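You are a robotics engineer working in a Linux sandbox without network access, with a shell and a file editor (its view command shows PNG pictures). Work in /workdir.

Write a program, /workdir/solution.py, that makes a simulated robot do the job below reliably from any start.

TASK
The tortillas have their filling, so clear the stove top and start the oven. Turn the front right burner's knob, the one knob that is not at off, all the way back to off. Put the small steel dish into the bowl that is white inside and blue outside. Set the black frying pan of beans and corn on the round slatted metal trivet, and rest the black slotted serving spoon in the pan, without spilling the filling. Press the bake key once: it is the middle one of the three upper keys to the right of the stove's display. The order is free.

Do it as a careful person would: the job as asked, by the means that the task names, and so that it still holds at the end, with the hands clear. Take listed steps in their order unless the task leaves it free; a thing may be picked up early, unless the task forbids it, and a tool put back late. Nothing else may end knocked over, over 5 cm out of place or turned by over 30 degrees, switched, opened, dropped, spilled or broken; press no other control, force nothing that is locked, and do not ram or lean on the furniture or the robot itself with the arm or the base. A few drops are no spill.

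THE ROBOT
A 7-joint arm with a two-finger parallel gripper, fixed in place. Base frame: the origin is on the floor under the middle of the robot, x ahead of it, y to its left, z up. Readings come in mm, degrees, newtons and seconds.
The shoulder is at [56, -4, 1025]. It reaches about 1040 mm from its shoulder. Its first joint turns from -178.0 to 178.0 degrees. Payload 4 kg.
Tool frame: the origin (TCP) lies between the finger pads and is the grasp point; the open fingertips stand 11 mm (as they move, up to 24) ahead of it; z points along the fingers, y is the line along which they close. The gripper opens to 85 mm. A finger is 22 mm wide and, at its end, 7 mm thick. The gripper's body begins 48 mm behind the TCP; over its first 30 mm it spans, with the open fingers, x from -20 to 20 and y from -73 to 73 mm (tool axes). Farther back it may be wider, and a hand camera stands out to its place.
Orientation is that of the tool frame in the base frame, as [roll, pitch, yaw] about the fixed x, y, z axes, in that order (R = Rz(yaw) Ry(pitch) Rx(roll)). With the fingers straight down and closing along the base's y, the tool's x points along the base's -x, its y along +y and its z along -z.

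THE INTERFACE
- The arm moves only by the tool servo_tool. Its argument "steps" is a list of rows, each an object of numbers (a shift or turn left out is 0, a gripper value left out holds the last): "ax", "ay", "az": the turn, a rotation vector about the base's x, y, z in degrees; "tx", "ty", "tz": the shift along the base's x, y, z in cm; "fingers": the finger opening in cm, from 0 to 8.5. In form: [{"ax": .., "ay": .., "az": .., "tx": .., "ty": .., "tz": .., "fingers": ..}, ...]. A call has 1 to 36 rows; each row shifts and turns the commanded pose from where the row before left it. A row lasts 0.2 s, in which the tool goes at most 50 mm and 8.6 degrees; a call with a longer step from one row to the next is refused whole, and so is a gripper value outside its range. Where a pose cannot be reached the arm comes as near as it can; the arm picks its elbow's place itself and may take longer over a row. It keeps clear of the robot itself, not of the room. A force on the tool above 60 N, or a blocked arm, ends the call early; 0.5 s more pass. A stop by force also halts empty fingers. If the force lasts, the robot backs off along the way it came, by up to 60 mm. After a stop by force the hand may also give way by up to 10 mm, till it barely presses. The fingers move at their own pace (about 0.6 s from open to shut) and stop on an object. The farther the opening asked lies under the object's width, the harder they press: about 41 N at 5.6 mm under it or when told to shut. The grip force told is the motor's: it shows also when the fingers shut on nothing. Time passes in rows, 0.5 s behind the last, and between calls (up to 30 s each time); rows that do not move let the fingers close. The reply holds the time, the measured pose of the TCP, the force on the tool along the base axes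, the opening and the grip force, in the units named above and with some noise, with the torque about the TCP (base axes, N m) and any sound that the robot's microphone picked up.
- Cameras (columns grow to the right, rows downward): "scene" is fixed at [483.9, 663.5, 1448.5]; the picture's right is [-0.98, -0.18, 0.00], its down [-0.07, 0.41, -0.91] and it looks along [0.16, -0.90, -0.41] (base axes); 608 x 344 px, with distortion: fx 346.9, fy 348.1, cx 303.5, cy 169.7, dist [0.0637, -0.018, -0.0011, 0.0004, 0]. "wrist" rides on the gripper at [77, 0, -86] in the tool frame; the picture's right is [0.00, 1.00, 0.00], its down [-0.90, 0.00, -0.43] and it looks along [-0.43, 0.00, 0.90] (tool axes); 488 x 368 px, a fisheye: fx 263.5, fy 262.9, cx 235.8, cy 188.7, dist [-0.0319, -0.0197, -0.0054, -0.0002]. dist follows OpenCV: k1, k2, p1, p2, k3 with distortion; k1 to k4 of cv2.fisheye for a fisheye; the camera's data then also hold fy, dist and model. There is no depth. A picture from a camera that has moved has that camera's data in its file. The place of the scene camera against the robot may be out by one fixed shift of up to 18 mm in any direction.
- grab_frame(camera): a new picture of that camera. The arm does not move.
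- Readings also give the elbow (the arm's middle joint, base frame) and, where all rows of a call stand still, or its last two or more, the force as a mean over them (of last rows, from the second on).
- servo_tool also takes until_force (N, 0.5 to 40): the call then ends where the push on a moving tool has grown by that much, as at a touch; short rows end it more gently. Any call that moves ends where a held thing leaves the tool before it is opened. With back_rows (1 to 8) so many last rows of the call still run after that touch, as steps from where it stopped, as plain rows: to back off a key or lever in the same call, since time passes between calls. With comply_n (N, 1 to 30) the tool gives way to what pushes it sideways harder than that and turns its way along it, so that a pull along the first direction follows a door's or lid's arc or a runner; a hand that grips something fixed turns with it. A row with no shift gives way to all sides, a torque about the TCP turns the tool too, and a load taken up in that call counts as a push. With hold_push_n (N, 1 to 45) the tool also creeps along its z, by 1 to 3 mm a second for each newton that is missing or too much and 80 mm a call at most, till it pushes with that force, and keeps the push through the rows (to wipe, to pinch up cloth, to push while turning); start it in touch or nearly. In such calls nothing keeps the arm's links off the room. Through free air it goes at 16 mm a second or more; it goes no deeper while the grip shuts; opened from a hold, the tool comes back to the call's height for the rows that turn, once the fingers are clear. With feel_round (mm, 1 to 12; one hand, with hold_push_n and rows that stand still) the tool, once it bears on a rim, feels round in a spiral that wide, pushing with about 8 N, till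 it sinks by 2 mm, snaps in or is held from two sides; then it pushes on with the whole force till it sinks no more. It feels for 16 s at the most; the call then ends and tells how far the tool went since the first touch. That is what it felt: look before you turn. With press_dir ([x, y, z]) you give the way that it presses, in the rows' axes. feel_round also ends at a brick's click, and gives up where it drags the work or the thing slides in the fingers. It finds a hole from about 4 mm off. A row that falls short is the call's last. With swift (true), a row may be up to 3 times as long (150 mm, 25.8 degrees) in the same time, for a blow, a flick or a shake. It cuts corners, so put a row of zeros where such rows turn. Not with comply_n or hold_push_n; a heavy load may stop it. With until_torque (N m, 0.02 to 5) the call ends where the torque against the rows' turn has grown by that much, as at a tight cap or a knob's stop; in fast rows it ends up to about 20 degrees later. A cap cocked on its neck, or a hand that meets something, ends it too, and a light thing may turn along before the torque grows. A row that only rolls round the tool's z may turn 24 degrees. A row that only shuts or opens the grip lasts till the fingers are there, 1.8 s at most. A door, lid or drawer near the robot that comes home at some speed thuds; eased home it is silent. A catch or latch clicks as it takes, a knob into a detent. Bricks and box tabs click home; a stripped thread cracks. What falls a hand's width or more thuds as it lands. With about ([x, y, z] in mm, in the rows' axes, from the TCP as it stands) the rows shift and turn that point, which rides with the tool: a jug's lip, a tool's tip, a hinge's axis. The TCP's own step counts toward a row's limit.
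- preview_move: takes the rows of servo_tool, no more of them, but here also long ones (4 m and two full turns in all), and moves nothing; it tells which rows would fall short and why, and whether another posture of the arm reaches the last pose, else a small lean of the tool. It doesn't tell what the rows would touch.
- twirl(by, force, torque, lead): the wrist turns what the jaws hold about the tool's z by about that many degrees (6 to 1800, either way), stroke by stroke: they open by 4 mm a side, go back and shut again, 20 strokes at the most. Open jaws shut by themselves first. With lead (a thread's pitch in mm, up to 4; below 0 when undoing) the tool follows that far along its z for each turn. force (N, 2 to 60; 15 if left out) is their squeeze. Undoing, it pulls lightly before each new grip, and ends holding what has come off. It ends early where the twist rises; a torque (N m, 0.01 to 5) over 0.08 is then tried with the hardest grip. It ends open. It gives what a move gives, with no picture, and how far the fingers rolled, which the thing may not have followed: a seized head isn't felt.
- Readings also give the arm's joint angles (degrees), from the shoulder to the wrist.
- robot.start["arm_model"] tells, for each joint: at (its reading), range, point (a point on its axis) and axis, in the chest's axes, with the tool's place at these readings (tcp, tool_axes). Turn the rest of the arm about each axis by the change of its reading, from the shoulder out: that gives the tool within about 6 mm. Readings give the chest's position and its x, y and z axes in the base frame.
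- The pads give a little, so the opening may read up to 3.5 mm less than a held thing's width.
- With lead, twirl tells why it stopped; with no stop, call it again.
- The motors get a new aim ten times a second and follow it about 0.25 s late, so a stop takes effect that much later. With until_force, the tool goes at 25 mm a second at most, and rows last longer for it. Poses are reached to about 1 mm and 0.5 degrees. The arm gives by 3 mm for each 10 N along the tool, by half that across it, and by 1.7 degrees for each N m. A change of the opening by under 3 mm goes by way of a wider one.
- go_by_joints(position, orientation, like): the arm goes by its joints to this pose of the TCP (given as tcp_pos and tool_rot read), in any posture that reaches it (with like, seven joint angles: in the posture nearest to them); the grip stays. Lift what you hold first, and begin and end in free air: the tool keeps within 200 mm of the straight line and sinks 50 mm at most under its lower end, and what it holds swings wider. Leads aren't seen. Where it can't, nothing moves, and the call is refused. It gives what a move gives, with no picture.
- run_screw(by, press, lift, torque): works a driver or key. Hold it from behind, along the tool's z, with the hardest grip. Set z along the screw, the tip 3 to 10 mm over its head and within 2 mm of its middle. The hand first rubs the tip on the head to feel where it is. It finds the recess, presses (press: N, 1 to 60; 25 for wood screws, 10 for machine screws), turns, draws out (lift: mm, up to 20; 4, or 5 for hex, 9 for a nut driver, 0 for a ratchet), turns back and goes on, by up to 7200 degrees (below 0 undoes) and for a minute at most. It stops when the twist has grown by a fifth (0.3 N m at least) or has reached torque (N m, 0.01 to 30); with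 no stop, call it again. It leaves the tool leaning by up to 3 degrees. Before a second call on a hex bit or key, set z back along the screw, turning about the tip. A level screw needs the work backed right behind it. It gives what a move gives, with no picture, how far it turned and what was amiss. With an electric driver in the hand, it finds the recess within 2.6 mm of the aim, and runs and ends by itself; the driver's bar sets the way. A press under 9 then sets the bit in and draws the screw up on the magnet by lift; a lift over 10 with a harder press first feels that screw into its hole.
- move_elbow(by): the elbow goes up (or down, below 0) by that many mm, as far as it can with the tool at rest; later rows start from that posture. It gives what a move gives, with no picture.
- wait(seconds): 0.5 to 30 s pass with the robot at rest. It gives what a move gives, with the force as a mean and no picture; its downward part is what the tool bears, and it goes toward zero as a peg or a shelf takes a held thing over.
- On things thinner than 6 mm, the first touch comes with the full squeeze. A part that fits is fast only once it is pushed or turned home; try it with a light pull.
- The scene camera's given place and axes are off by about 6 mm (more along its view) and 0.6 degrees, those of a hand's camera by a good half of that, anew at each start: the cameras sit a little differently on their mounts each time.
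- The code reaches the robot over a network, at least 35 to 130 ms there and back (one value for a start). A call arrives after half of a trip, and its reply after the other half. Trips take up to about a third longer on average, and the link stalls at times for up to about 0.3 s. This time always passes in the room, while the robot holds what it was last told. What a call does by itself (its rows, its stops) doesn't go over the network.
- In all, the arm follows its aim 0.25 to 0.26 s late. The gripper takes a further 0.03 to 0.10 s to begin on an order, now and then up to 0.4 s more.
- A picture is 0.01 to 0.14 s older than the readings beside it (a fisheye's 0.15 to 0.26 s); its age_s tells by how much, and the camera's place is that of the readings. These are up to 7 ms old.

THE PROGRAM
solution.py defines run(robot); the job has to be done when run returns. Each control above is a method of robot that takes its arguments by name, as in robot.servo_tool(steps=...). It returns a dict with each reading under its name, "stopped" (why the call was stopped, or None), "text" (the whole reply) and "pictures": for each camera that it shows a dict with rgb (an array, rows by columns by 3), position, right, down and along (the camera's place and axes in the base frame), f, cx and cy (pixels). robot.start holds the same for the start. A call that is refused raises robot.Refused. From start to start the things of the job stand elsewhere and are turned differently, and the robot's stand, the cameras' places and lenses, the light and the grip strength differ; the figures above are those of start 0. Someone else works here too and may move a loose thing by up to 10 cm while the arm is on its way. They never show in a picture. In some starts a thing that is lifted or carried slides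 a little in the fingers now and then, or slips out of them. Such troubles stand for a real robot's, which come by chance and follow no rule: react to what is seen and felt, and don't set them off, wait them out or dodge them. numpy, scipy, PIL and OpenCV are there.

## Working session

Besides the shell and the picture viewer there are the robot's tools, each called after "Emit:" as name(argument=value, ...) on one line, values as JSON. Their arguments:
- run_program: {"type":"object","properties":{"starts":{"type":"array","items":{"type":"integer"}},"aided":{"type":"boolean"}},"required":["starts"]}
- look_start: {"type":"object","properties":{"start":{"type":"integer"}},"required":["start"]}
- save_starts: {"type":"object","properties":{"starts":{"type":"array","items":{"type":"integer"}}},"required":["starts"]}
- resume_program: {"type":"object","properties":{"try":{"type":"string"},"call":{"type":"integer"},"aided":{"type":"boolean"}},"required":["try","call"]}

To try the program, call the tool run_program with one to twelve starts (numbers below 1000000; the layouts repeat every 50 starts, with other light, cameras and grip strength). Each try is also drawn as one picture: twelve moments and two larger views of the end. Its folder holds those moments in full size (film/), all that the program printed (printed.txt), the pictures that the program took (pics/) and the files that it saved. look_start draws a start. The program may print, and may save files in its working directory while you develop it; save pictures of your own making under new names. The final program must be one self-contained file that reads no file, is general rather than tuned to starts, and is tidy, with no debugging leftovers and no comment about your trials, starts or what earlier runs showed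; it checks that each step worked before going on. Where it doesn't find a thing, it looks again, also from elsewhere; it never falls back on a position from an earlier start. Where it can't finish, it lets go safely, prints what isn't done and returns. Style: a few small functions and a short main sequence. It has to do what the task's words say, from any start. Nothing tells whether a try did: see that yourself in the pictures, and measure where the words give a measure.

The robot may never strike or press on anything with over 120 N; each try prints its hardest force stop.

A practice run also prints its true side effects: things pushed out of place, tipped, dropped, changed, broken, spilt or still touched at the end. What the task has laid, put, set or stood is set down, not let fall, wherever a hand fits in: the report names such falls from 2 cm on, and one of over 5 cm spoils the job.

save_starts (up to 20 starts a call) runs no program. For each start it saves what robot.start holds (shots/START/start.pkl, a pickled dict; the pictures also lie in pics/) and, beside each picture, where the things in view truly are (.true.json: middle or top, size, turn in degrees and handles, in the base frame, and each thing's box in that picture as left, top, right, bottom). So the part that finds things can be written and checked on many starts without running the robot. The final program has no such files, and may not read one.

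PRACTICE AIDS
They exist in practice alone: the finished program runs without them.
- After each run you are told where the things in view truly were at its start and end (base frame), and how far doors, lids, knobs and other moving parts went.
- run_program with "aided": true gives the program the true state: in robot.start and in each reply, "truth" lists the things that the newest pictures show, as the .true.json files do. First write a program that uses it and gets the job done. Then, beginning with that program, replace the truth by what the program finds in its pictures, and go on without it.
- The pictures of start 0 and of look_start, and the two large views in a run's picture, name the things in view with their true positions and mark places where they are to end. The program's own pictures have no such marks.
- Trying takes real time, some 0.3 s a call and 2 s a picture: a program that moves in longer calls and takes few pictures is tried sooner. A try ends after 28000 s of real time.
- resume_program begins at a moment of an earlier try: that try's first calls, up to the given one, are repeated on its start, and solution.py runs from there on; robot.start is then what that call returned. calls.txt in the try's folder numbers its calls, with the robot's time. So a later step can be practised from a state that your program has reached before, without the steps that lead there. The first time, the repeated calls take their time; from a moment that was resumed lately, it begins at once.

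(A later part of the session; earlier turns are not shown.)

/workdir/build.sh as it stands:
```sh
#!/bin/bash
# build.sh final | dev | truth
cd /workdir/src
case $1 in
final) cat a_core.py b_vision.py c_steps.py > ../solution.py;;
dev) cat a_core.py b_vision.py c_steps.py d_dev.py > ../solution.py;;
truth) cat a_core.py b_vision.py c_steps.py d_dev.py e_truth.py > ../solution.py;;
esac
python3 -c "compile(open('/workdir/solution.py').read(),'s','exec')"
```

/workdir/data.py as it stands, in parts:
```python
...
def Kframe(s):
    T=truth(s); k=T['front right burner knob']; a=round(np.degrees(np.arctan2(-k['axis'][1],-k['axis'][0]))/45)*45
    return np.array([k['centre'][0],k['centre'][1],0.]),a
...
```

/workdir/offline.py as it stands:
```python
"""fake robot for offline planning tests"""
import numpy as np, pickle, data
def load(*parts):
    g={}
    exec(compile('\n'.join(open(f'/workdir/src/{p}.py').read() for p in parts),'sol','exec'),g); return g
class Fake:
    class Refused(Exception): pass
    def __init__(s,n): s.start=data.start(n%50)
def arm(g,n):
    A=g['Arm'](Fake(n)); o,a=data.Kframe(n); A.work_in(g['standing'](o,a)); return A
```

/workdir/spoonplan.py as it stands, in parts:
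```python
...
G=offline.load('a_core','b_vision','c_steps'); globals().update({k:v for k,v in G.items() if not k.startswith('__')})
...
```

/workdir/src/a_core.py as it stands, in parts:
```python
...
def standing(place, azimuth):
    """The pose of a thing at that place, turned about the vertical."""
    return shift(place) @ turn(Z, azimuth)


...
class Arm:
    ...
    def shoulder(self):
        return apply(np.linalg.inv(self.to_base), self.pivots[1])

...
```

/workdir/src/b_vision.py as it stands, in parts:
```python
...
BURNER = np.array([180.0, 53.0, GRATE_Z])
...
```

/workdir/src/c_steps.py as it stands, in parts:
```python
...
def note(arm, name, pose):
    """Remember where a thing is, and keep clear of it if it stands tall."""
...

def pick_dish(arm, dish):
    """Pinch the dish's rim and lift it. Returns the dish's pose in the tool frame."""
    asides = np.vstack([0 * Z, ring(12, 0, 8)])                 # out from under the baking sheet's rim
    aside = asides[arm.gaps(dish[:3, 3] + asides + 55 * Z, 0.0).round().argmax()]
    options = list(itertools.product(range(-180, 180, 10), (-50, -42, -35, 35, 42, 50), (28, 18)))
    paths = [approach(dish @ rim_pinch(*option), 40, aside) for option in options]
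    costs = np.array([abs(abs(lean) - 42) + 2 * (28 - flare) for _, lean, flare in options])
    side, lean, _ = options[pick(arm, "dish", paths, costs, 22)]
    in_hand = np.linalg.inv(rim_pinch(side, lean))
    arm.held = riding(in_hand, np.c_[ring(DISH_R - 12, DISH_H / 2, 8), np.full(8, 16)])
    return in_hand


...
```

View /tmp/a.png

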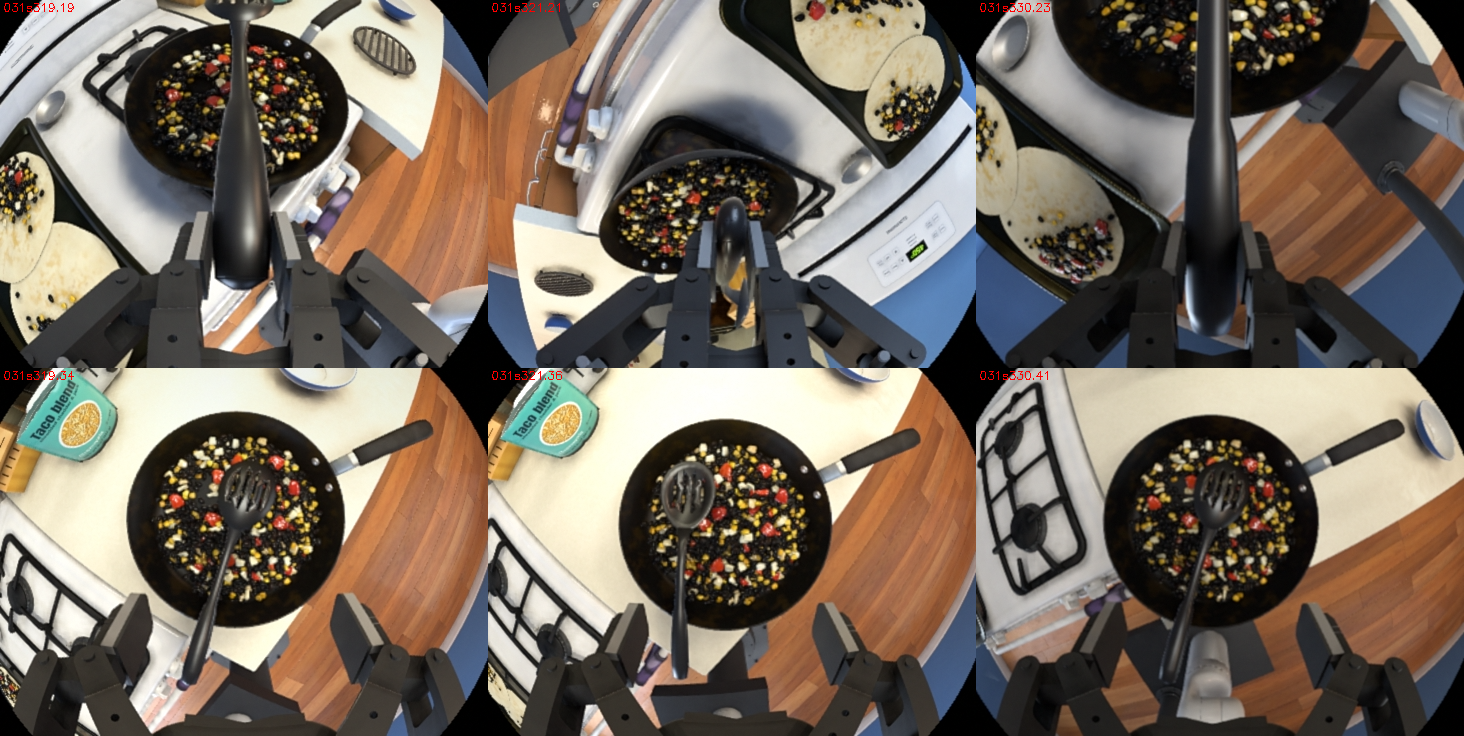

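```bash
cd /workdir; cat > dishplan.py <<'E'
from spoonplan import *
import sys
stands={}
for s in range(40):
    o,a=data.Kframe(s); stands.setdefault((round(o[0]/10),round(o[1]/10),round(a)),s)
L=list(stands.values()); L=L[int(sys.argv[1])::2]
opts=list(itertools.product(range(-180, 180, 10), (-50, -42, -35, 35, 42, 50), (28, 18)))
for s in L:
    row=[]
    for x,y in ((100,255),(180,255),(240,255),(300,226),(420,226),(525,230),(525,262)):
        A=offline.arm(G,s); note(A,'pan',standing(BURNER,-95.5))
        try: G['pick_dish'](A,standing([x,y,912],0)); row.append(str(opts[A.n]).replace(' ',''))
        except Trouble: row.append('NO')
    print(s,A.shoulder[:2],*row,flush=True)
E
(OMP_NUM_THREADS=1 timeout 560 python3 dishplan.py 0 > /tmp/d0.txt 2>&1 &) ; OMP_NUM_THREADS=1 timeout 560 python3 dishplan.py 1; sleep 20; cat /tmp/d0.txt
```

```text
2 [-308. -100.] (50,-42,28) (-30,35,28) (30,-35,28) (20,-42,28) (-40,35,28) (-30,42,28) (-10,42,28)
5 [-259.  200.] (0,42,28) (30,-35,18) (20,-35,28) (10,-35,28) (20,-35,28) (30,-42,28) (50,-42,28)
10 [-262.  150.] (0,35,18) (30,-35,28) (20,-35,28) (20,-42,28) (-30,35,28) (-30,42,28) (-10,42,28)
13 [-282.  158.] (0,42,28) (30,-35,18) (20,-35,28) (10,-35,28) (20,-35,28) (30,-42,28) (50,-42,28)
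16 [-329.  -43.] (40,-42,28) (40,-42,28) (30,-35,28) (20,-42,28) (-40,35,28) (-40,42,28) (-10,42,28)
25 [-363.  -50.] (40,-42,28) (30,-35,28) (30,-35,28) (20,-42,28) (30,-42,28) (-40,42,28) (-20,42,28)
0 [-315.  101.] (30,-35,28) (30,-35,28) (20,-35,28) (10,-35,28) (30,-42,28) (30,-42,28) (50,-42,28)
3 [-330.   58.] (40,-42,28) (40,-42,28) (30,-35,28) (20,-42,28) (-40,35,28) (-40,42,28) (-10,42,28)
6 [-306.  208.] (0,42,28) (30,-35,28) (20,-35,28) (20,-42,28) (-40,35,28) (-40,42,28) (-10,42,28)
11 [-314.  150.] (0,42,28) (30,-35,28) (20,-35,28) (10,-35,28) (30,-42,28) (30,-42,28) (50,-42,28)
15 [-214.  201.] (0,42,28) (30,-35,18) (20,-35,28) (20,-42,28) (-30,35,28) (-40,42,28) (-10,42,28)
23 [-276. -198.] (-30,42,28) (-30,42,28) (30,-35,28) (20,-35,28) (-40,35,28) (-30,42,28) (-20,42,28)
30 [-258. -150.] (50,-42,28) (40,-42,28) (30,-35,28) (20,-42,28) (30,-42,28) (-40,42,28) (50,-42,28)
```

```bash
cd /workdir; ./build.sh dev
```

```text
(no output)
```

Emit:
run_program(starts=[400,409,413,415,423,425,432,435,436,437], aided=true)

```text
start 400: the program ran to its end; ended at 426 s after 215 calls; force stops 0; side effects: none; picture: runs/032_start400/film.png
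truly, at the start (base frame, mm): front right burner knob middle [371.0, -105.0, 838.0], turned to 90.0 degrees (shut 0.0, open 180.0); small steel dish middle [768.0, 145.0, 924.0], turned -164.0 degrees; leftover bowl top [427.0, -786.0, 923.0], turned -159.0 degrees; frying pan middle [551.0, -150.0, 999.0], turned -90.0 degrees; trivet middle [377.0, -551.0, 924.0], turned 31.0 degrees; black slotted spoon middle [630.0, -515.0, 930.0], turned -90.0 degrees; bake key middle [960.0, 85.0, 1144.0], slid to -0.0 (shut 0.0, open 2.0)
truly, at the end (base frame, mm): front right burner knob middle [371.0, -105.0, 838.0], turned to 0.3 degrees (shut 0.0, open 180.0); small steel dish middle [427.0, -787.0, 935.0], turned 164.0 degrees; leftover bowl top [427.0, -786.0, 923.0], turned -159.0 degrees; frying pan middle [341.0, -633.0, 986.0], turned -114.0 degrees; black slotted spoon middle [359.0, -465.0, 980.0], turned -74.0 degrees; bake key middle [960.0, 85.0, 1144.0], slid to -0.0 (shut 0.0, open 2.0); cereal bowl middle [427.0, -786.0, 949.0], turned -159.0 degrees; open bag of shredded cheese middle [736.0, -462.0, 1010.0], turned -92.0 degrees; top drawer middle [497.0, -490.0, 778.0], slid to 0.0 (shut 0.0, open 475.0)
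truly, parts that move: front right burner knob turns from 0 (shut) to 180 (open) degrees: 90 at the start, 0.2 to 90 on the way, 0.3 at the end; bake key slides from 0 (shut) to 2 (open) mm: -0 at the start, -0 to 1.5 on the way, -0 at the end; back right burner knob turns from 0 (shut) to 180 (open) degrees: 0 at the start, 0 to 0 on the way, 0 at the end; top drawer slides from 0 (shut) to 475 (open) mm: 0 at the start, 0 to 0 on the way, 0 at the end; browning dial turns from 0 (shut) to 240 (open) degrees: 100 at the start, 100 to 100 on the way, 100 at the end; toaster lever slides from 0 (shut) to 58 (open) mm: -0 at the start, -0 to -0 on the way, -0 at the end; blender power key slides from 0 (shut) to 2 (open) mm: -0 at the start, -0 to -0 on the way, -0 at the end; blender pulse key slides from 0 (shut) to 2 (open) mm: -0 at the start, -0 to -0 on the way, -0 at the end
All done.

start 409: the program ran to its end; ended at 433 s after 221 calls; force stops 0; side effects: none; picture: runs/032_start409/film.png
truly, at the start (base frame, mm): front right burner knob middle [371.0, -105.0, 838.0], turned to 90.0 degrees (shut 0.0, open 180.0); small steel dish middle [858.0, 152.0, 924.0], turned 132.0 degrees; leftover bowl top [458.0, -691.0, 923.0], turned 79.0 degrees; frying pan middle [551.0, -150.0, 999.0], turned -90.0 degrees; trivet middle [434.0, -484.0, 924.0], turned -177.0 degrees; black slotted spoon middle [630.0, -515.0, 930.0], turned -90.0 degrees; bake key middle [960.0, 85.0, 1144.0], slid to -0.0 (shut 0.0, open 2.0); front tortilla middle [539.0, 348.0, 951.0]
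truly, at the end (base frame, mm): front right burner knob middle [371.0, -105.0, 838.0], turned to 0.6 degrees (shut 0.0, open 180.0); small steel dish middle [462.0, -694.0, 935.0], turned 24.0 degrees; leftover bowl top [458.0, -691.0, 923.0], turned 79.0 degrees; frying pan middle [395.0, -547.0, 986.0], turned -114.0 degrees; black slotted spoon middle [414.0, -379.0, 980.0], turned -74.0 degrees; bake key middle [960.0, 85.0, 1144.0], slid to -0.0 (shut 0.0, open 2.0); cereal bowl middle [458.0, -691.0, 949.0], turned 79.0 degrees; open bag of shredded cheese middle [736.0, -462.0, 1010.0], turned -92.0 degrees
truly, parts that move: front right burner knob turns from 0 (shut) to 180 (open) degrees: 90 at the start, 0.5 to 90 on the way, 0.6 at the end; bake key slides from 0 (shut) to 2 (open) mm: -0 at the start, -0 to 1.5 on the way, -0 at the end; back right burner knob turns from 0 (shut) to 180 (open) degrees: 0 at the start, 0 to 0 on the way, 0 at the end; top drawer slides from 0 (shut) to 475 (open) mm: 0 at the start, 0 to 0 on the way, 0 at the end; browning dial turns from 0 (shut) to 240 (open) degrees: 100 at the start, 100 to 100 on the way, 100 at the end; toaster lever slides from 0 (shut) to 58 (open) mm: -0 at the start, -0 to -0 on the way, -0 at the end; blender power key slides from 0 (shut) to 2 (open) mm: -0 at the start, -0 to -0 on the way, -0 at the end; blender pulse key slides from 0 (shut) to 2 (open) mm: -0 at the start, -0 to -0 on the way, -0 at the end
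All done.

start 413: the program ran to its end; ended at 637 s after 304 calls; force stops 0; side effects: none; picture: runs/032_start413/film.png
truly, at the start (base frame, mm): front right burner knob middle [372.0, 82.0, 838.0], turned to 90.0 degrees (shut 0.0, open 180.0); small steel dish middle [559.0, 604.0, 924.0], turned -45.0 degrees; frying pan middle [531.0, 178.0, 999.0], turned -45.0 degrees; trivet middle [561.0, -54.0, 924.0], turned 63.0 degrees; black slotted spoon middle [826.0, -162.0, 930.0], turned -100.0 degrees; back right burner knob middle [316.0, 138.0, 838.0], turned to 0.0 degrees (shut 0.0, open 180.0); top drawer middle [734.0, -101.0, 778.0], slid to 0.0 (shut 0.0, open 475.0)
truly, at the end (base frame, mm): front right burner knob middle [372.0, 82.0, 838.0], turned to 0.3 degrees (shut 0.0, open 180.0); small steel dish middle [928.0, -436.0, 935.0], turned -177.0 degrees; frying pan middle [600.0, -132.0, 986.0], turned -65.0 degrees; black slotted spoon middle [529.0, 32.0, 979.0], turned -71.0 degrees; front right burner cap middle [454.0, 246.0, 930.0], turned -45.0 degrees
truly, parts that move: front right burner knob turns from 0 (shut) to 180 (open) degrees: 90 at the start, 0.3 to 90 on the way, 0.3 at the end; back right burner knob turns from 0 (shut) to 180 (open) degrees: 0 at the start, 0 to 0 on the way, 0 at the end; top drawer slides from 0 (shut) to 475 (open) mm: 0 at the start, 0 to 0 on the way, 0 at the end; bake key slides from 0 (shut) to 2 (open) mm: -0 at the start, -0 to 1.5 on the way, -0 at the end; browning dial turns from 0 (shut) to 240 (open) degrees: 100 at the start, 100 to 100 on the way, 100 at the end; toaster lever slides from 0 (shut) to 58 (open) mm: -0 at the start, -0 to -0 on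 the way, -0 at the end; blender power key slides from 0 (shut) to 2 (open) mm: -0 at the start, -0 to -0 on the way, -0 at the end; blender pulse key slides from 0 (shut) to 2 (open) mm: -0 at the start, -0 to -0 on the way, -0 at the end
spoon_into_pan: a move was stopped: stopped in row 4: the held thing left the tool; the commanded pose is now the measured one
spoon_into_pan: a move was stopped: stopped in row 8: the held thing left the tool; the commanded pose is now the measured one
spoon_into_pan: the fingers missed the spoon
spoon_into_pan: a move was stopped: stopped in row 8: the held thing left the tool; the commanded pose is now the measured one
spoon_into_pan: the fingers are empty
spoon_into_pan: a move was stopped: the held thing left the tool; the commanded pose is now the measured one
All done.

start 415: the program ran to its end; ended at 442 s after 225 calls; force stops 0; side effects: none; picture: runs/032_start415/film.png
truly, at the start (base frame, mm): front right burner knob middle [271.0, -205.0, 838.0], turned to 90.0 degrees (shut 0.0, open 180.0); small steel dish middle [657.0, 61.0, 924.0], turned 89.0 degrees; leftover bowl top [316.0, -840.0, 923.0], turned -67.0 degrees; frying pan middle [451.0, -250.0, 999.0], turned -90.0 degrees; trivet middle [276.0, -506.0, 924.0], turned 145.0 degrees; black slotted spoon middle [532.0, -735.0, 930.0], turned 92.0 degrees; right grate middle [564.0, -147.0, 927.0], turned -90.0 degrees; front tortilla middle [439.0, 248.0, 951.0]; back right burner knob middle [271.0, -126.0, 838.0], turned to 0.0 degrees (shut 0.0, open 180.0); baking sheet middle [532.0, 256.0, 959.0], turned -90.0 degrees; left grate middle [564.0, 247.0, 927.0], turned -90.0 degrees; back right burner cap middle [682.0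, -147.0, 930.0], turned -90.0 degrees; back left burner knob middle [271.0, 226.0, 838.0], turned to 0.0 degrees (shut 0.0, open 180.0); back tortilla middle [634.0, 242.0, 952.0]; front left burner knob middle [271.0, 305.0, 838.0], turned to 0.0 degrees (shut 0.0, open 180.0)
truly, at the end (base frame, mm): front right burner knob middle [271.0, -205.0, 838.0], turned to 0.1 degrees (shut 0.0, open 180.0); small steel dish middle [316.0, -846.0, 935.0], turned 42.0 degrees; leftover bowl top [316.0, -840.0, 923.0], turned -67.0 degrees; frying pan middle [231.0, -585.0, 986.0], turned -119.0 degrees; black slotted spoon middle [346.0, -447.0, 979.0], turned -140.0 degrees
truly, parts that move: front right burner knob turns from 0 (shut) to 180 (open) degrees: 90 at the start, 0 to 90 on the way, 0.1 at the end; back right burner knob turns from 0 (shut) to 180 (open) degrees: 0 at the start, 0 to 0 on the way, 0 at the end; back left burner knob turns from 0 (shut) to 180 (open) degrees: 0 at the start, 0 to 0 on the way, 0 at the end; front left burner knob turns from 0 (shut) to 180 (open) degrees: 0 at the start, 0 to 0 on the way, 0 at the end; bake key slides from 0 (shut) to 2 (open) mm: -0 at the start, -0 to 1.5 on the way, -0 at the end; top drawer slides from 0 (shut) to 475 (open) mm: 0 at the start, 0 to 0 on the way, 0 at the end; browning dial turns from 0 (shut) to 240 (open) degrees: 100 at the start, 100 to 100 on the way, 100 at the end; toaster lever slides from 0 (shut) to 58 (open) mm: -0 at the start, -0 to -0 on the way, -0 at the end
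All done.

start 423: the program ran to its end; ended at 490 s after 244 calls; force stops 0; side effects: none; picture: runs/032_start423/film.png
truly, at the start (base frame, mm): front right burner knob middle [400.0, -54.0, 838.0], turned to 90.0 degrees (shut 0.0, open 180.0); small steel dish middle [928.0, -225.0, 924.0], turned -2.0 degrees; leftover bowl top [37.0, -740.0, 923.0], turned -1.0 degrees; frying pan middle [496.0, -213.0, 999.0], turned -135.0 degrees; trivet middle [144.0, -358.0, 924.0], turned 84.0 degrees; black slotted spoon middle [294.0, -527.0, 930.0], turned -135.0 degrees; bake key middle [952.0, -336.0, 1144.0], slid to -0.0 (shut 0.0, open 2.0); open bag of shredded cheese middle [406.0, -564.0, 1010.0], turned -137.0 degrees
truly, at the end (base frame, mm): front right burner knob middle [400.0, -54.0, 838.0], turned to 0.1 degrees (shut 0.0, open 180.0); small steel dish middle [40.0, -744.0, 935.0], turned -90.0 degrees; leftover bowl top [37.0, -739.0, 923.0], turned -1.0 degrees; frying pan middle [102.0, -438.0, 986.0], turned -120.0 degrees; black slotted spoon middle [141.0, -275.0, 980.0], turned -82.0 degrees; bake key middle [952.0, -336.0, 1144.0], slid to -0.0 (shut 0.0, open 2.0); open bag of shredded cheese middle [406.0, -564.0, 1010.0], turned -137.0 degrees
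truly, parts that move: front right burner knob turns from 0 (shut) to 180 (open) degrees: 90 at the start, 0.1 to 90 on the way, 0.1 at the end; bake key slides from 0 (shut) to 2 (open) mm: -0 at the start, -0 to 1.5 on the way, -0 at the end; back right burner knob turns from 0 (shut) to 180 (open) degrees: 0 at the start, 0 to 0 on the way, 0 at the end; top drawer slides from 0 (shut) to 475 (open) mm: 0 at the start, 0 to 0 on the way, 0 at the end; browning dial turns from 0 (shut) to 240 (open) degrees: 100 at the start, 100 to 100 on the way, 100 at the end; narrow cupboard drawer slides from 0 (shut) to 475 (open) mm: 0 at the start, 0 to 0 on the way, 0 at the end; blender power key slides from 0 (shut) to 2 (open) mm: -0 at the start, -0 to -0 on the way, -0 at the end; blender pulse key slides from 0 (shut) to 2 (open) mm: -0 at the start, -0 to -0 on the way, -0 at the end
All done.

start 425: the program ran to its end; ended at 522 s after 259 calls; force stops 0; side effects: none; picture: runs/032_start425/film.png
truly, at the start (base frame, mm): front right burner knob middle [421.0, 45.0, 838.0], turned to 90.0 degrees (shut 0.0, open 180.0); small steel dish middle [806.0, 297.0, 924.0], turned -122.0 degrees; leftover bowl top [422.0, -758.0, 923.0], turned -72.0 degrees; frying pan middle [601.0, 0.0, 999.0], turned -90.0 degrees; trivet middle [406.0, -169.0, 924.0], turned 14.0 degrees; black slotted spoon middle [650.0, -564.0, 930.0], turned -106.0 degrees; bake key middle [1010.0, 235.0, 1144.0], slid to -0.0 (shut 0.0, open 2.0)
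truly, at the end (base frame, mm): front right burner knob middle [421.0, 45.0, 838.0], turned to 0.1 degrees (shut 0.0, open 180.0); small steel dish middle [426.0, -761.0, 935.0], turned 142.0 degrees; leftover bowl top [422.0, -758.0, 923.0], turned -71.0 degrees; frying pan middle [409.0, -259.0, 986.0], turned -89.0 degrees; black slotted spoon middle [354.0, -99.0, 980.0], turned -51.0 degrees; bake key middle [1010.0, 235.0, 1144.0], slid to -0.0 (shut 0.0, open 2.0)
truly, parts that move: front right burner knob turns from 0 (shut) to 180 (open) degrees: 90 at the start, 0.1 to 90 on the way, 0.1 at the end; bake key slides from 0 (shut) to 2 (open) mm: -0 at the start, -0 to 1.5 on the way, -0 at the end; back right burner knob turns from 0 (shut) to 180 (open) degrees: 0 at the start, 0 to 0 on the way, 0 at the end; top drawer slides from 0 (shut) to 475 (open) mm: 0 at the start, 0 to 0 on the way, 0 at the end; browning dial turns from 0 (shut) to 240 (open) degrees: 100 at the start, 100 to 100 on the way, 100 at the end; toaster lever slides from 0 (shut) to 58 (open) mm: -0 at the start, -0 to -0 on the way, -0 at the end; blender power key slides from 0 (shut) to 2 (open) mm: -0 at the start, -0 to -0 on the way, -0 at the end; blender pulse key slides from 0 (shut) to 2 (open) mm: -0 at the start, -0 to -0 on the way, -0 at the end
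pan_onto_trivet: the pan has been moved
All done.

start 432: the program ran to its end; ended at 465 s after 239 calls; force stops 0; side effects: none; picture: runs/032_start432/film.png
truly, at the start (base frame, mm): front right burner knob middle [266.0, 259.0, 838.0], turned to 90.0 degrees (shut 0.0, open 180.0); small steel dish middle [377.0, 745.0, 924.0], turned 130.0 degrees; frying pan middle [425.0, 355.0, 999.0], turned -45.0 degrees; trivet middle [491.0, 28.0, 924.0], turned 167.0 degrees; black slotted spoon middle [739.0, 152.0, 930.0], turned -45.0 degrees; bake key middle [548.0, 810.0, 1144.0], slid to -0.0 (shut 0.0, open 2.0)
truly, at the end (base frame, mm): front right burner knob middle [266.0, 259.0, 838.0], turned to 0.0 degrees (shut 0.0, open 180.0); small steel dish middle [926.0, -209.0, 935.0], turned 21.0 degrees; frying pan middle [549.0, -40.0, 986.0], turned -49.0 degrees; black slotted spoon middle [405.0, 49.0, 980.0], turned -10.0 degrees; bake key middle [548.0, 810.0, 1144.0], slid to -0.0 (shut 0.0, open 2.0)
truly, parts that move: front right burner knob turns from 0 (shut) to 180 (open) degrees: 90 at the start, 0 to 90 on the way, 0 at the end; bake key slides from 0 (shut) to 2 (open) mm: -0 at the start, -0 to 1.5 on the way, -0 at the end; back right burner knob turns from 0 (shut) to 180 (open) degrees: 0 at the start, 0 to 0 on the way, 0 at the end; top drawer slides from 0 (shut) to 475 (open) mm: 0 at the start, 0 to 0 on the way, 0 at the end; browning dial turns from 0 (shut) to 240 (open) degrees: 100 at the start, 100 to 100 on the way, 100 at the end; toaster lever slides from 0 (shut) to 58 (open) mm: -0 at the start, -0 to -0 on the way, -0 at the end; narrow cupboard drawer slides from 0 (shut) to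 475 (open) mm: 0 at the start, 0 to 0 on the way, 0 at the end; blender power key slides from 0 (shut) to 2 (open) mm: -0 at the start, -0 to -0 on the way, -0 at the end
All done.

start 435: the program ran to its end; ended at 483 s after 246 calls; force stops 0; side effects: none; picture: runs/032_start435/film.png
truly, at the start (base frame, mm): front right burner knob middle [266.0, 259.0, 838.0], turned to 90.0 degrees (shut 0.0, open 180.0); small steel dish middle [400.0, 745.0, 924.0], turned -64.0 degrees; frying pan middle [425.0, 355.0, 999.0], turned -45.0 degrees; trivet middle [670.0, -108.0, 924.0], turned -30.0 degrees; black slotted spoon middle [739.0, 152.0, 930.0], turned -45.0 degrees; bake key middle [548.0, 810.0, 1144.0], slid to -0.0 (shut 0.0, open 2.0)
truly, at the end (base frame, mm): front right burner knob middle [266.0, 259.0, 838.0], turned to 0.3 degrees (shut 0.0, open 180.0); small steel dish middle [928.0, -207.0, 935.0], turned -164.0 degrees; leftover bowl top [928.0, -213.0, 923.0], turned 5.0 degrees; frying pan middle [707.0, -188.0, 986.0], turned -64.0 degrees; black slotted spoon middle [589.0, -67.0, 980.0], turned -25.0 degrees; bake key middle [548.0, 810.0, 1144.0], slid to -0.0 (shut 0.0, open 2.0); cereal bowl middle [928.0, -213.0, 949.0], turned 5.0 degrees; open bag of shredded cheese middle [776.0, 264.0, 1010.0], turned -47.0 degrees; top drawer middle [628.0, 76.0, 778.0], slid to 0.0 (shut 0.0, open 475.0)
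truly, parts that move: front right burner knob turns from 0 (shut) to 180 (open) degrees: 90 at the start, 0.3 to 90 on the way, 0.3 at the end; bake key slides from 0 (shut) to 2 (open) mm: -0 at the start, -0 to 1.5 on the way, -0 at the end; back right burner knob turns from 0 (shut) to 180 (open) degrees: 0 at the start, 0 to 0 on the way, 0 at the end; top drawer slides from 0 (shut) to 475 (open) mm: 0 at the start, 0 to 0 on the way, 0 at the end; browning dial turns from 0 (shut) to 240 (open) degrees: 100 at the start, 100 to 100 on the way, 100 at the end; toaster lever slides from 0 (shut) to 58 (open) mm: -0 at the start, -0 to -0 on the way, -0 at the end; blender power key slides from 0 (shut) to 2 (open) mm: -0 at the start, -0 to -0 on the way, -0 at the end; blender pulse key slides from 0 (shut) to 2 (open) mm: -0 at the start, -0 to -0 on the way, -0 at the end
pan_onto_trivet: the pan has been moved
All done.

start 436: the program ran to its end; ended at 466 s after 232 calls; force stops 0; side effects: none; picture: runs/032_start436/film.png
truly, at the start (base frame, mm): front right burner knob middle [371.0, -155.0, 838.0], turned to 90.0 degrees (shut 0.0, open 180.0); small steel dish middle [768.0, 100.0, 924.0], turned 62.0 degrees; leftover bowl top [371.0, -730.0, 923.0], turned 112.0 degrees; frying pan middle [551.0, -200.0, 999.0], turned -90.0 degrees; trivet middle [401.0, -431.0, 924.0], turned -45.0 degrees; black slotted spoon middle [630.0, -565.0, 930.0], turned -90.0 degrees; front tortilla middle [539.0, 298.0, 951.0]
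truly, at the end (base frame, mm): front right burner knob middle [371.0, -155.0, 838.0], turned to 0.5 degrees (shut 0.0, open 180.0); small steel dish middle [372.0, -734.0, 935.0], turned 22.0 degrees; leftover bowl top [371.0, -730.0, 923.0], turned 112.0 degrees; frying pan middle [371.0, -515.0, 986.0], turned -110.0 degrees; black slotted spoon middle [378.0, -343.0, 980.0], turned -70.0 degrees
truly, parts that move: front right burner knob turns from 0 (shut) to 180 (open) degrees: 90 at the start, 0.3 to 90 on the way, 0.5 at the end; back right burner knob turns from 0 (shut) to 180 (open) degrees: 0 at the start, 0 to 0 on the way, 0 at the end; bake key slides from 0 (shut) to 2 (open) mm: -0 at the start, -0 to 1.5 on the way, -0 at the end; browning dial turns from 0 (shut) to 240 (open) degrees: 100 at the start, 100 to 100 on the way, 100 at the end; toaster lever slides from 0 (shut) to 58 (open) mm: -0 at the start, -0 to -0 on the way, -0 at the end; blender power key slides from 0 (shut) to 2 (open) mm: -0 at the start, -0 to -0 on the way, -0 at the end; blender pulse key slides from 0 (shut) to 2 (open) mm: -0 at the start, -0 to -0 on the way, -0 at the end; top drawer slides from 0 (shut) to 475 (open) mm: 0 at the start, 0 to 0 on the way, 0 at the end
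spoon_into_pan: a move was stopped: stopped in row 8: the held thing left the tool; the commanded pose is now the measured one
All done.

start 437: the program ran to its end; ended at 427 s after 221 calls; force stops 0; side effects: none; picture: runs/032_start437/film.png
truly, at the start (base frame, mm): front right burner knob middle [271.0, -205.0, 838.0], turned to 90.0 degrees (shut 0.0, open 180.0); small steel dish middle [704.0, 53.0, 924.0], turned 91.0 degrees; leftover bowl top [310.0, -788.0, 923.0], turned -168.0 degrees; frying pan middle [451.0, -250.0, 999.0], turned -90.0 degrees; trivet middle [284.0, -419.0, 924.0], turned -163.0 degrees; black slotted spoon middle [530.0, -615.0, 930.0], turned -90.0 degrees; bake key middle [860.0, -15.0, 1144.0], slid to -0.0 (shut 0.0, open 2.0); front tortilla middle [439.0, 248.0, 951.0]; baking sheet middle [532.0, 256.0, 959.0], turned -90.0 degrees; right grate middle [564.0, -147.0, 927.0], turned -90.0 degrees
truly, at the end (base frame, mm): front right burner knob middle [271.0, -205.0, 838.0], turned to 0.2 degrees (shut 0.0, open 180.0); small steel dish middle [314.0, -791.0, 935.0], turned -26.0 degrees; leftover bowl top [310.0, -788.0, 923.0], turned -168.0 degrees; frying pan middle [254.0, -502.0, 986.0], turned -109.0 degrees; black slotted spoon middle [260.0, -333.0, 980.0], turned -70.0 degrees; bake key middle [860.0, -15.0, 1144.0], slid to -0.0 (shut 0.0, open 2.0); front right burner cap middle [445.0, -147.0, 930.0], turned -90.0 degrees
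truly, parts that move: front right burner knob turns from 0 (shut) to 180 (open) degrees: 90 at the start, 0.2 to 90 on the way, 0.2 at the end; bake key slides from 0 (shut) to 2 (open) mm: -0 at the start, -0 to 1.5 on the way, -0 at the end; back right burner knob turns from 0 (shut) to 180 (open) degrees: 0 at the start, 0 to 0 on the way, 0 at the end; top drawer slides from 0 (shut) to 475 (open) mm: 0 at the start, 0 to 0 on the way, 0 at the end; browning dial turns from 0 (shut) to 240 (open) degrees: 100 at the start, 100 to 100 on the way, 100 at the end; toaster lever slides from 0 (shut) to 58 (open) mm: -0 at the start, -0 to -0 on the way, -0 at the end; blender power key slides from 0 (shut) to 2 (open) mm: -0 at the start, -0 to -0 on the way, -0 at the end; blender pulse key slides from 0 (shut) to 2 (open) mm: -0 at the start, -0 to -0 on the way, -0 at the end
All done.
```

```bash
cd /workdir; ls; wc -l src/*.py
```

```text
base.py
build.sh
cal.pkl
data.py
dishplan.py
ev.py
exp.sh
explore1.py
explore2.py
explore3.py
explore4.py
kin.py
lg.sh
offline.py
pics
pix.py
rep.py
runs
sheet.py
shots
solution.py
spoonplan.py
src
src_ctx2
src_ctx3
start0
t.py
t2.py
tab.py
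tab.txt
viz.py
x1.py
x2.py
x3.py
x4.py
x5.py
x6.py
xcommon.py
# NOTES (keep updated)
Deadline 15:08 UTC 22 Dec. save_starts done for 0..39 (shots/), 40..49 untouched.
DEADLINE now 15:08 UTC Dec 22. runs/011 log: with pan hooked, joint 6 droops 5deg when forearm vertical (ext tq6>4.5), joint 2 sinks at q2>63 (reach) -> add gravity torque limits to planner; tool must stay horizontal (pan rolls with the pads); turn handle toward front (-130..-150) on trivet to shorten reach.
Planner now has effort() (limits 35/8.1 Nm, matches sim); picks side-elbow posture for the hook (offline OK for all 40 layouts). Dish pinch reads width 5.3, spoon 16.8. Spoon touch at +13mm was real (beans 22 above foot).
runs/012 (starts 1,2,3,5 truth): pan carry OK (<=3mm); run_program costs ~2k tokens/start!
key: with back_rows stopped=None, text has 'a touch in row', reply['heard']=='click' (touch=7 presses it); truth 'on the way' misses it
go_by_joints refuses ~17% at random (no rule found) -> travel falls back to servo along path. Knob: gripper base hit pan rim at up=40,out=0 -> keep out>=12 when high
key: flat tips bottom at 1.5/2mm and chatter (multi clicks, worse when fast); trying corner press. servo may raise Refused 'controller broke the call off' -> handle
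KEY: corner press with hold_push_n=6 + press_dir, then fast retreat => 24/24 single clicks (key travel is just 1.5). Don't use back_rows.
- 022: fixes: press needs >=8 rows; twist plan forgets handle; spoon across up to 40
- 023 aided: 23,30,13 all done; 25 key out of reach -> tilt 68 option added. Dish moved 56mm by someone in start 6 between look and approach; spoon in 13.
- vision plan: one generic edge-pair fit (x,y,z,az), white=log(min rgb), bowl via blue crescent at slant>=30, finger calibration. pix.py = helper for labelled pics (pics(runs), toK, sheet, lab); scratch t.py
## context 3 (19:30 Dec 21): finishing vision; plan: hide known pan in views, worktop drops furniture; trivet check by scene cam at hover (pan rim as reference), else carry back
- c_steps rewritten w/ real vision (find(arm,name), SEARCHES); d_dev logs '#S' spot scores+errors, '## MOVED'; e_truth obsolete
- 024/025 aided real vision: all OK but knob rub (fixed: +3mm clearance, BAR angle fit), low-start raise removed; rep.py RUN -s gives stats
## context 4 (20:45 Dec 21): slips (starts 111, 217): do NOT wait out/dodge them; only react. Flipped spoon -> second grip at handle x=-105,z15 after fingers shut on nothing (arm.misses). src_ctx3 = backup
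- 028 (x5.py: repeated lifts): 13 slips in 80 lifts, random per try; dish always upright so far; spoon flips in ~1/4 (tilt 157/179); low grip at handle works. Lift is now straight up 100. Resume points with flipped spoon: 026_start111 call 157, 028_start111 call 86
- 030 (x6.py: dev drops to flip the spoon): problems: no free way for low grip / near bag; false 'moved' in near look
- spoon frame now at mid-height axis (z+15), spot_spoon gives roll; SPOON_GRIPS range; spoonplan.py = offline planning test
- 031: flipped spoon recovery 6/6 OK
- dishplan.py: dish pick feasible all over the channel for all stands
  436 src/a_core.py
  312 src/b_vision.py
  581 src/c_steps.py
   67 src/d_dev.py
   36 src/e_truth.py
   41 src/old_stub.py
 1473 total
```

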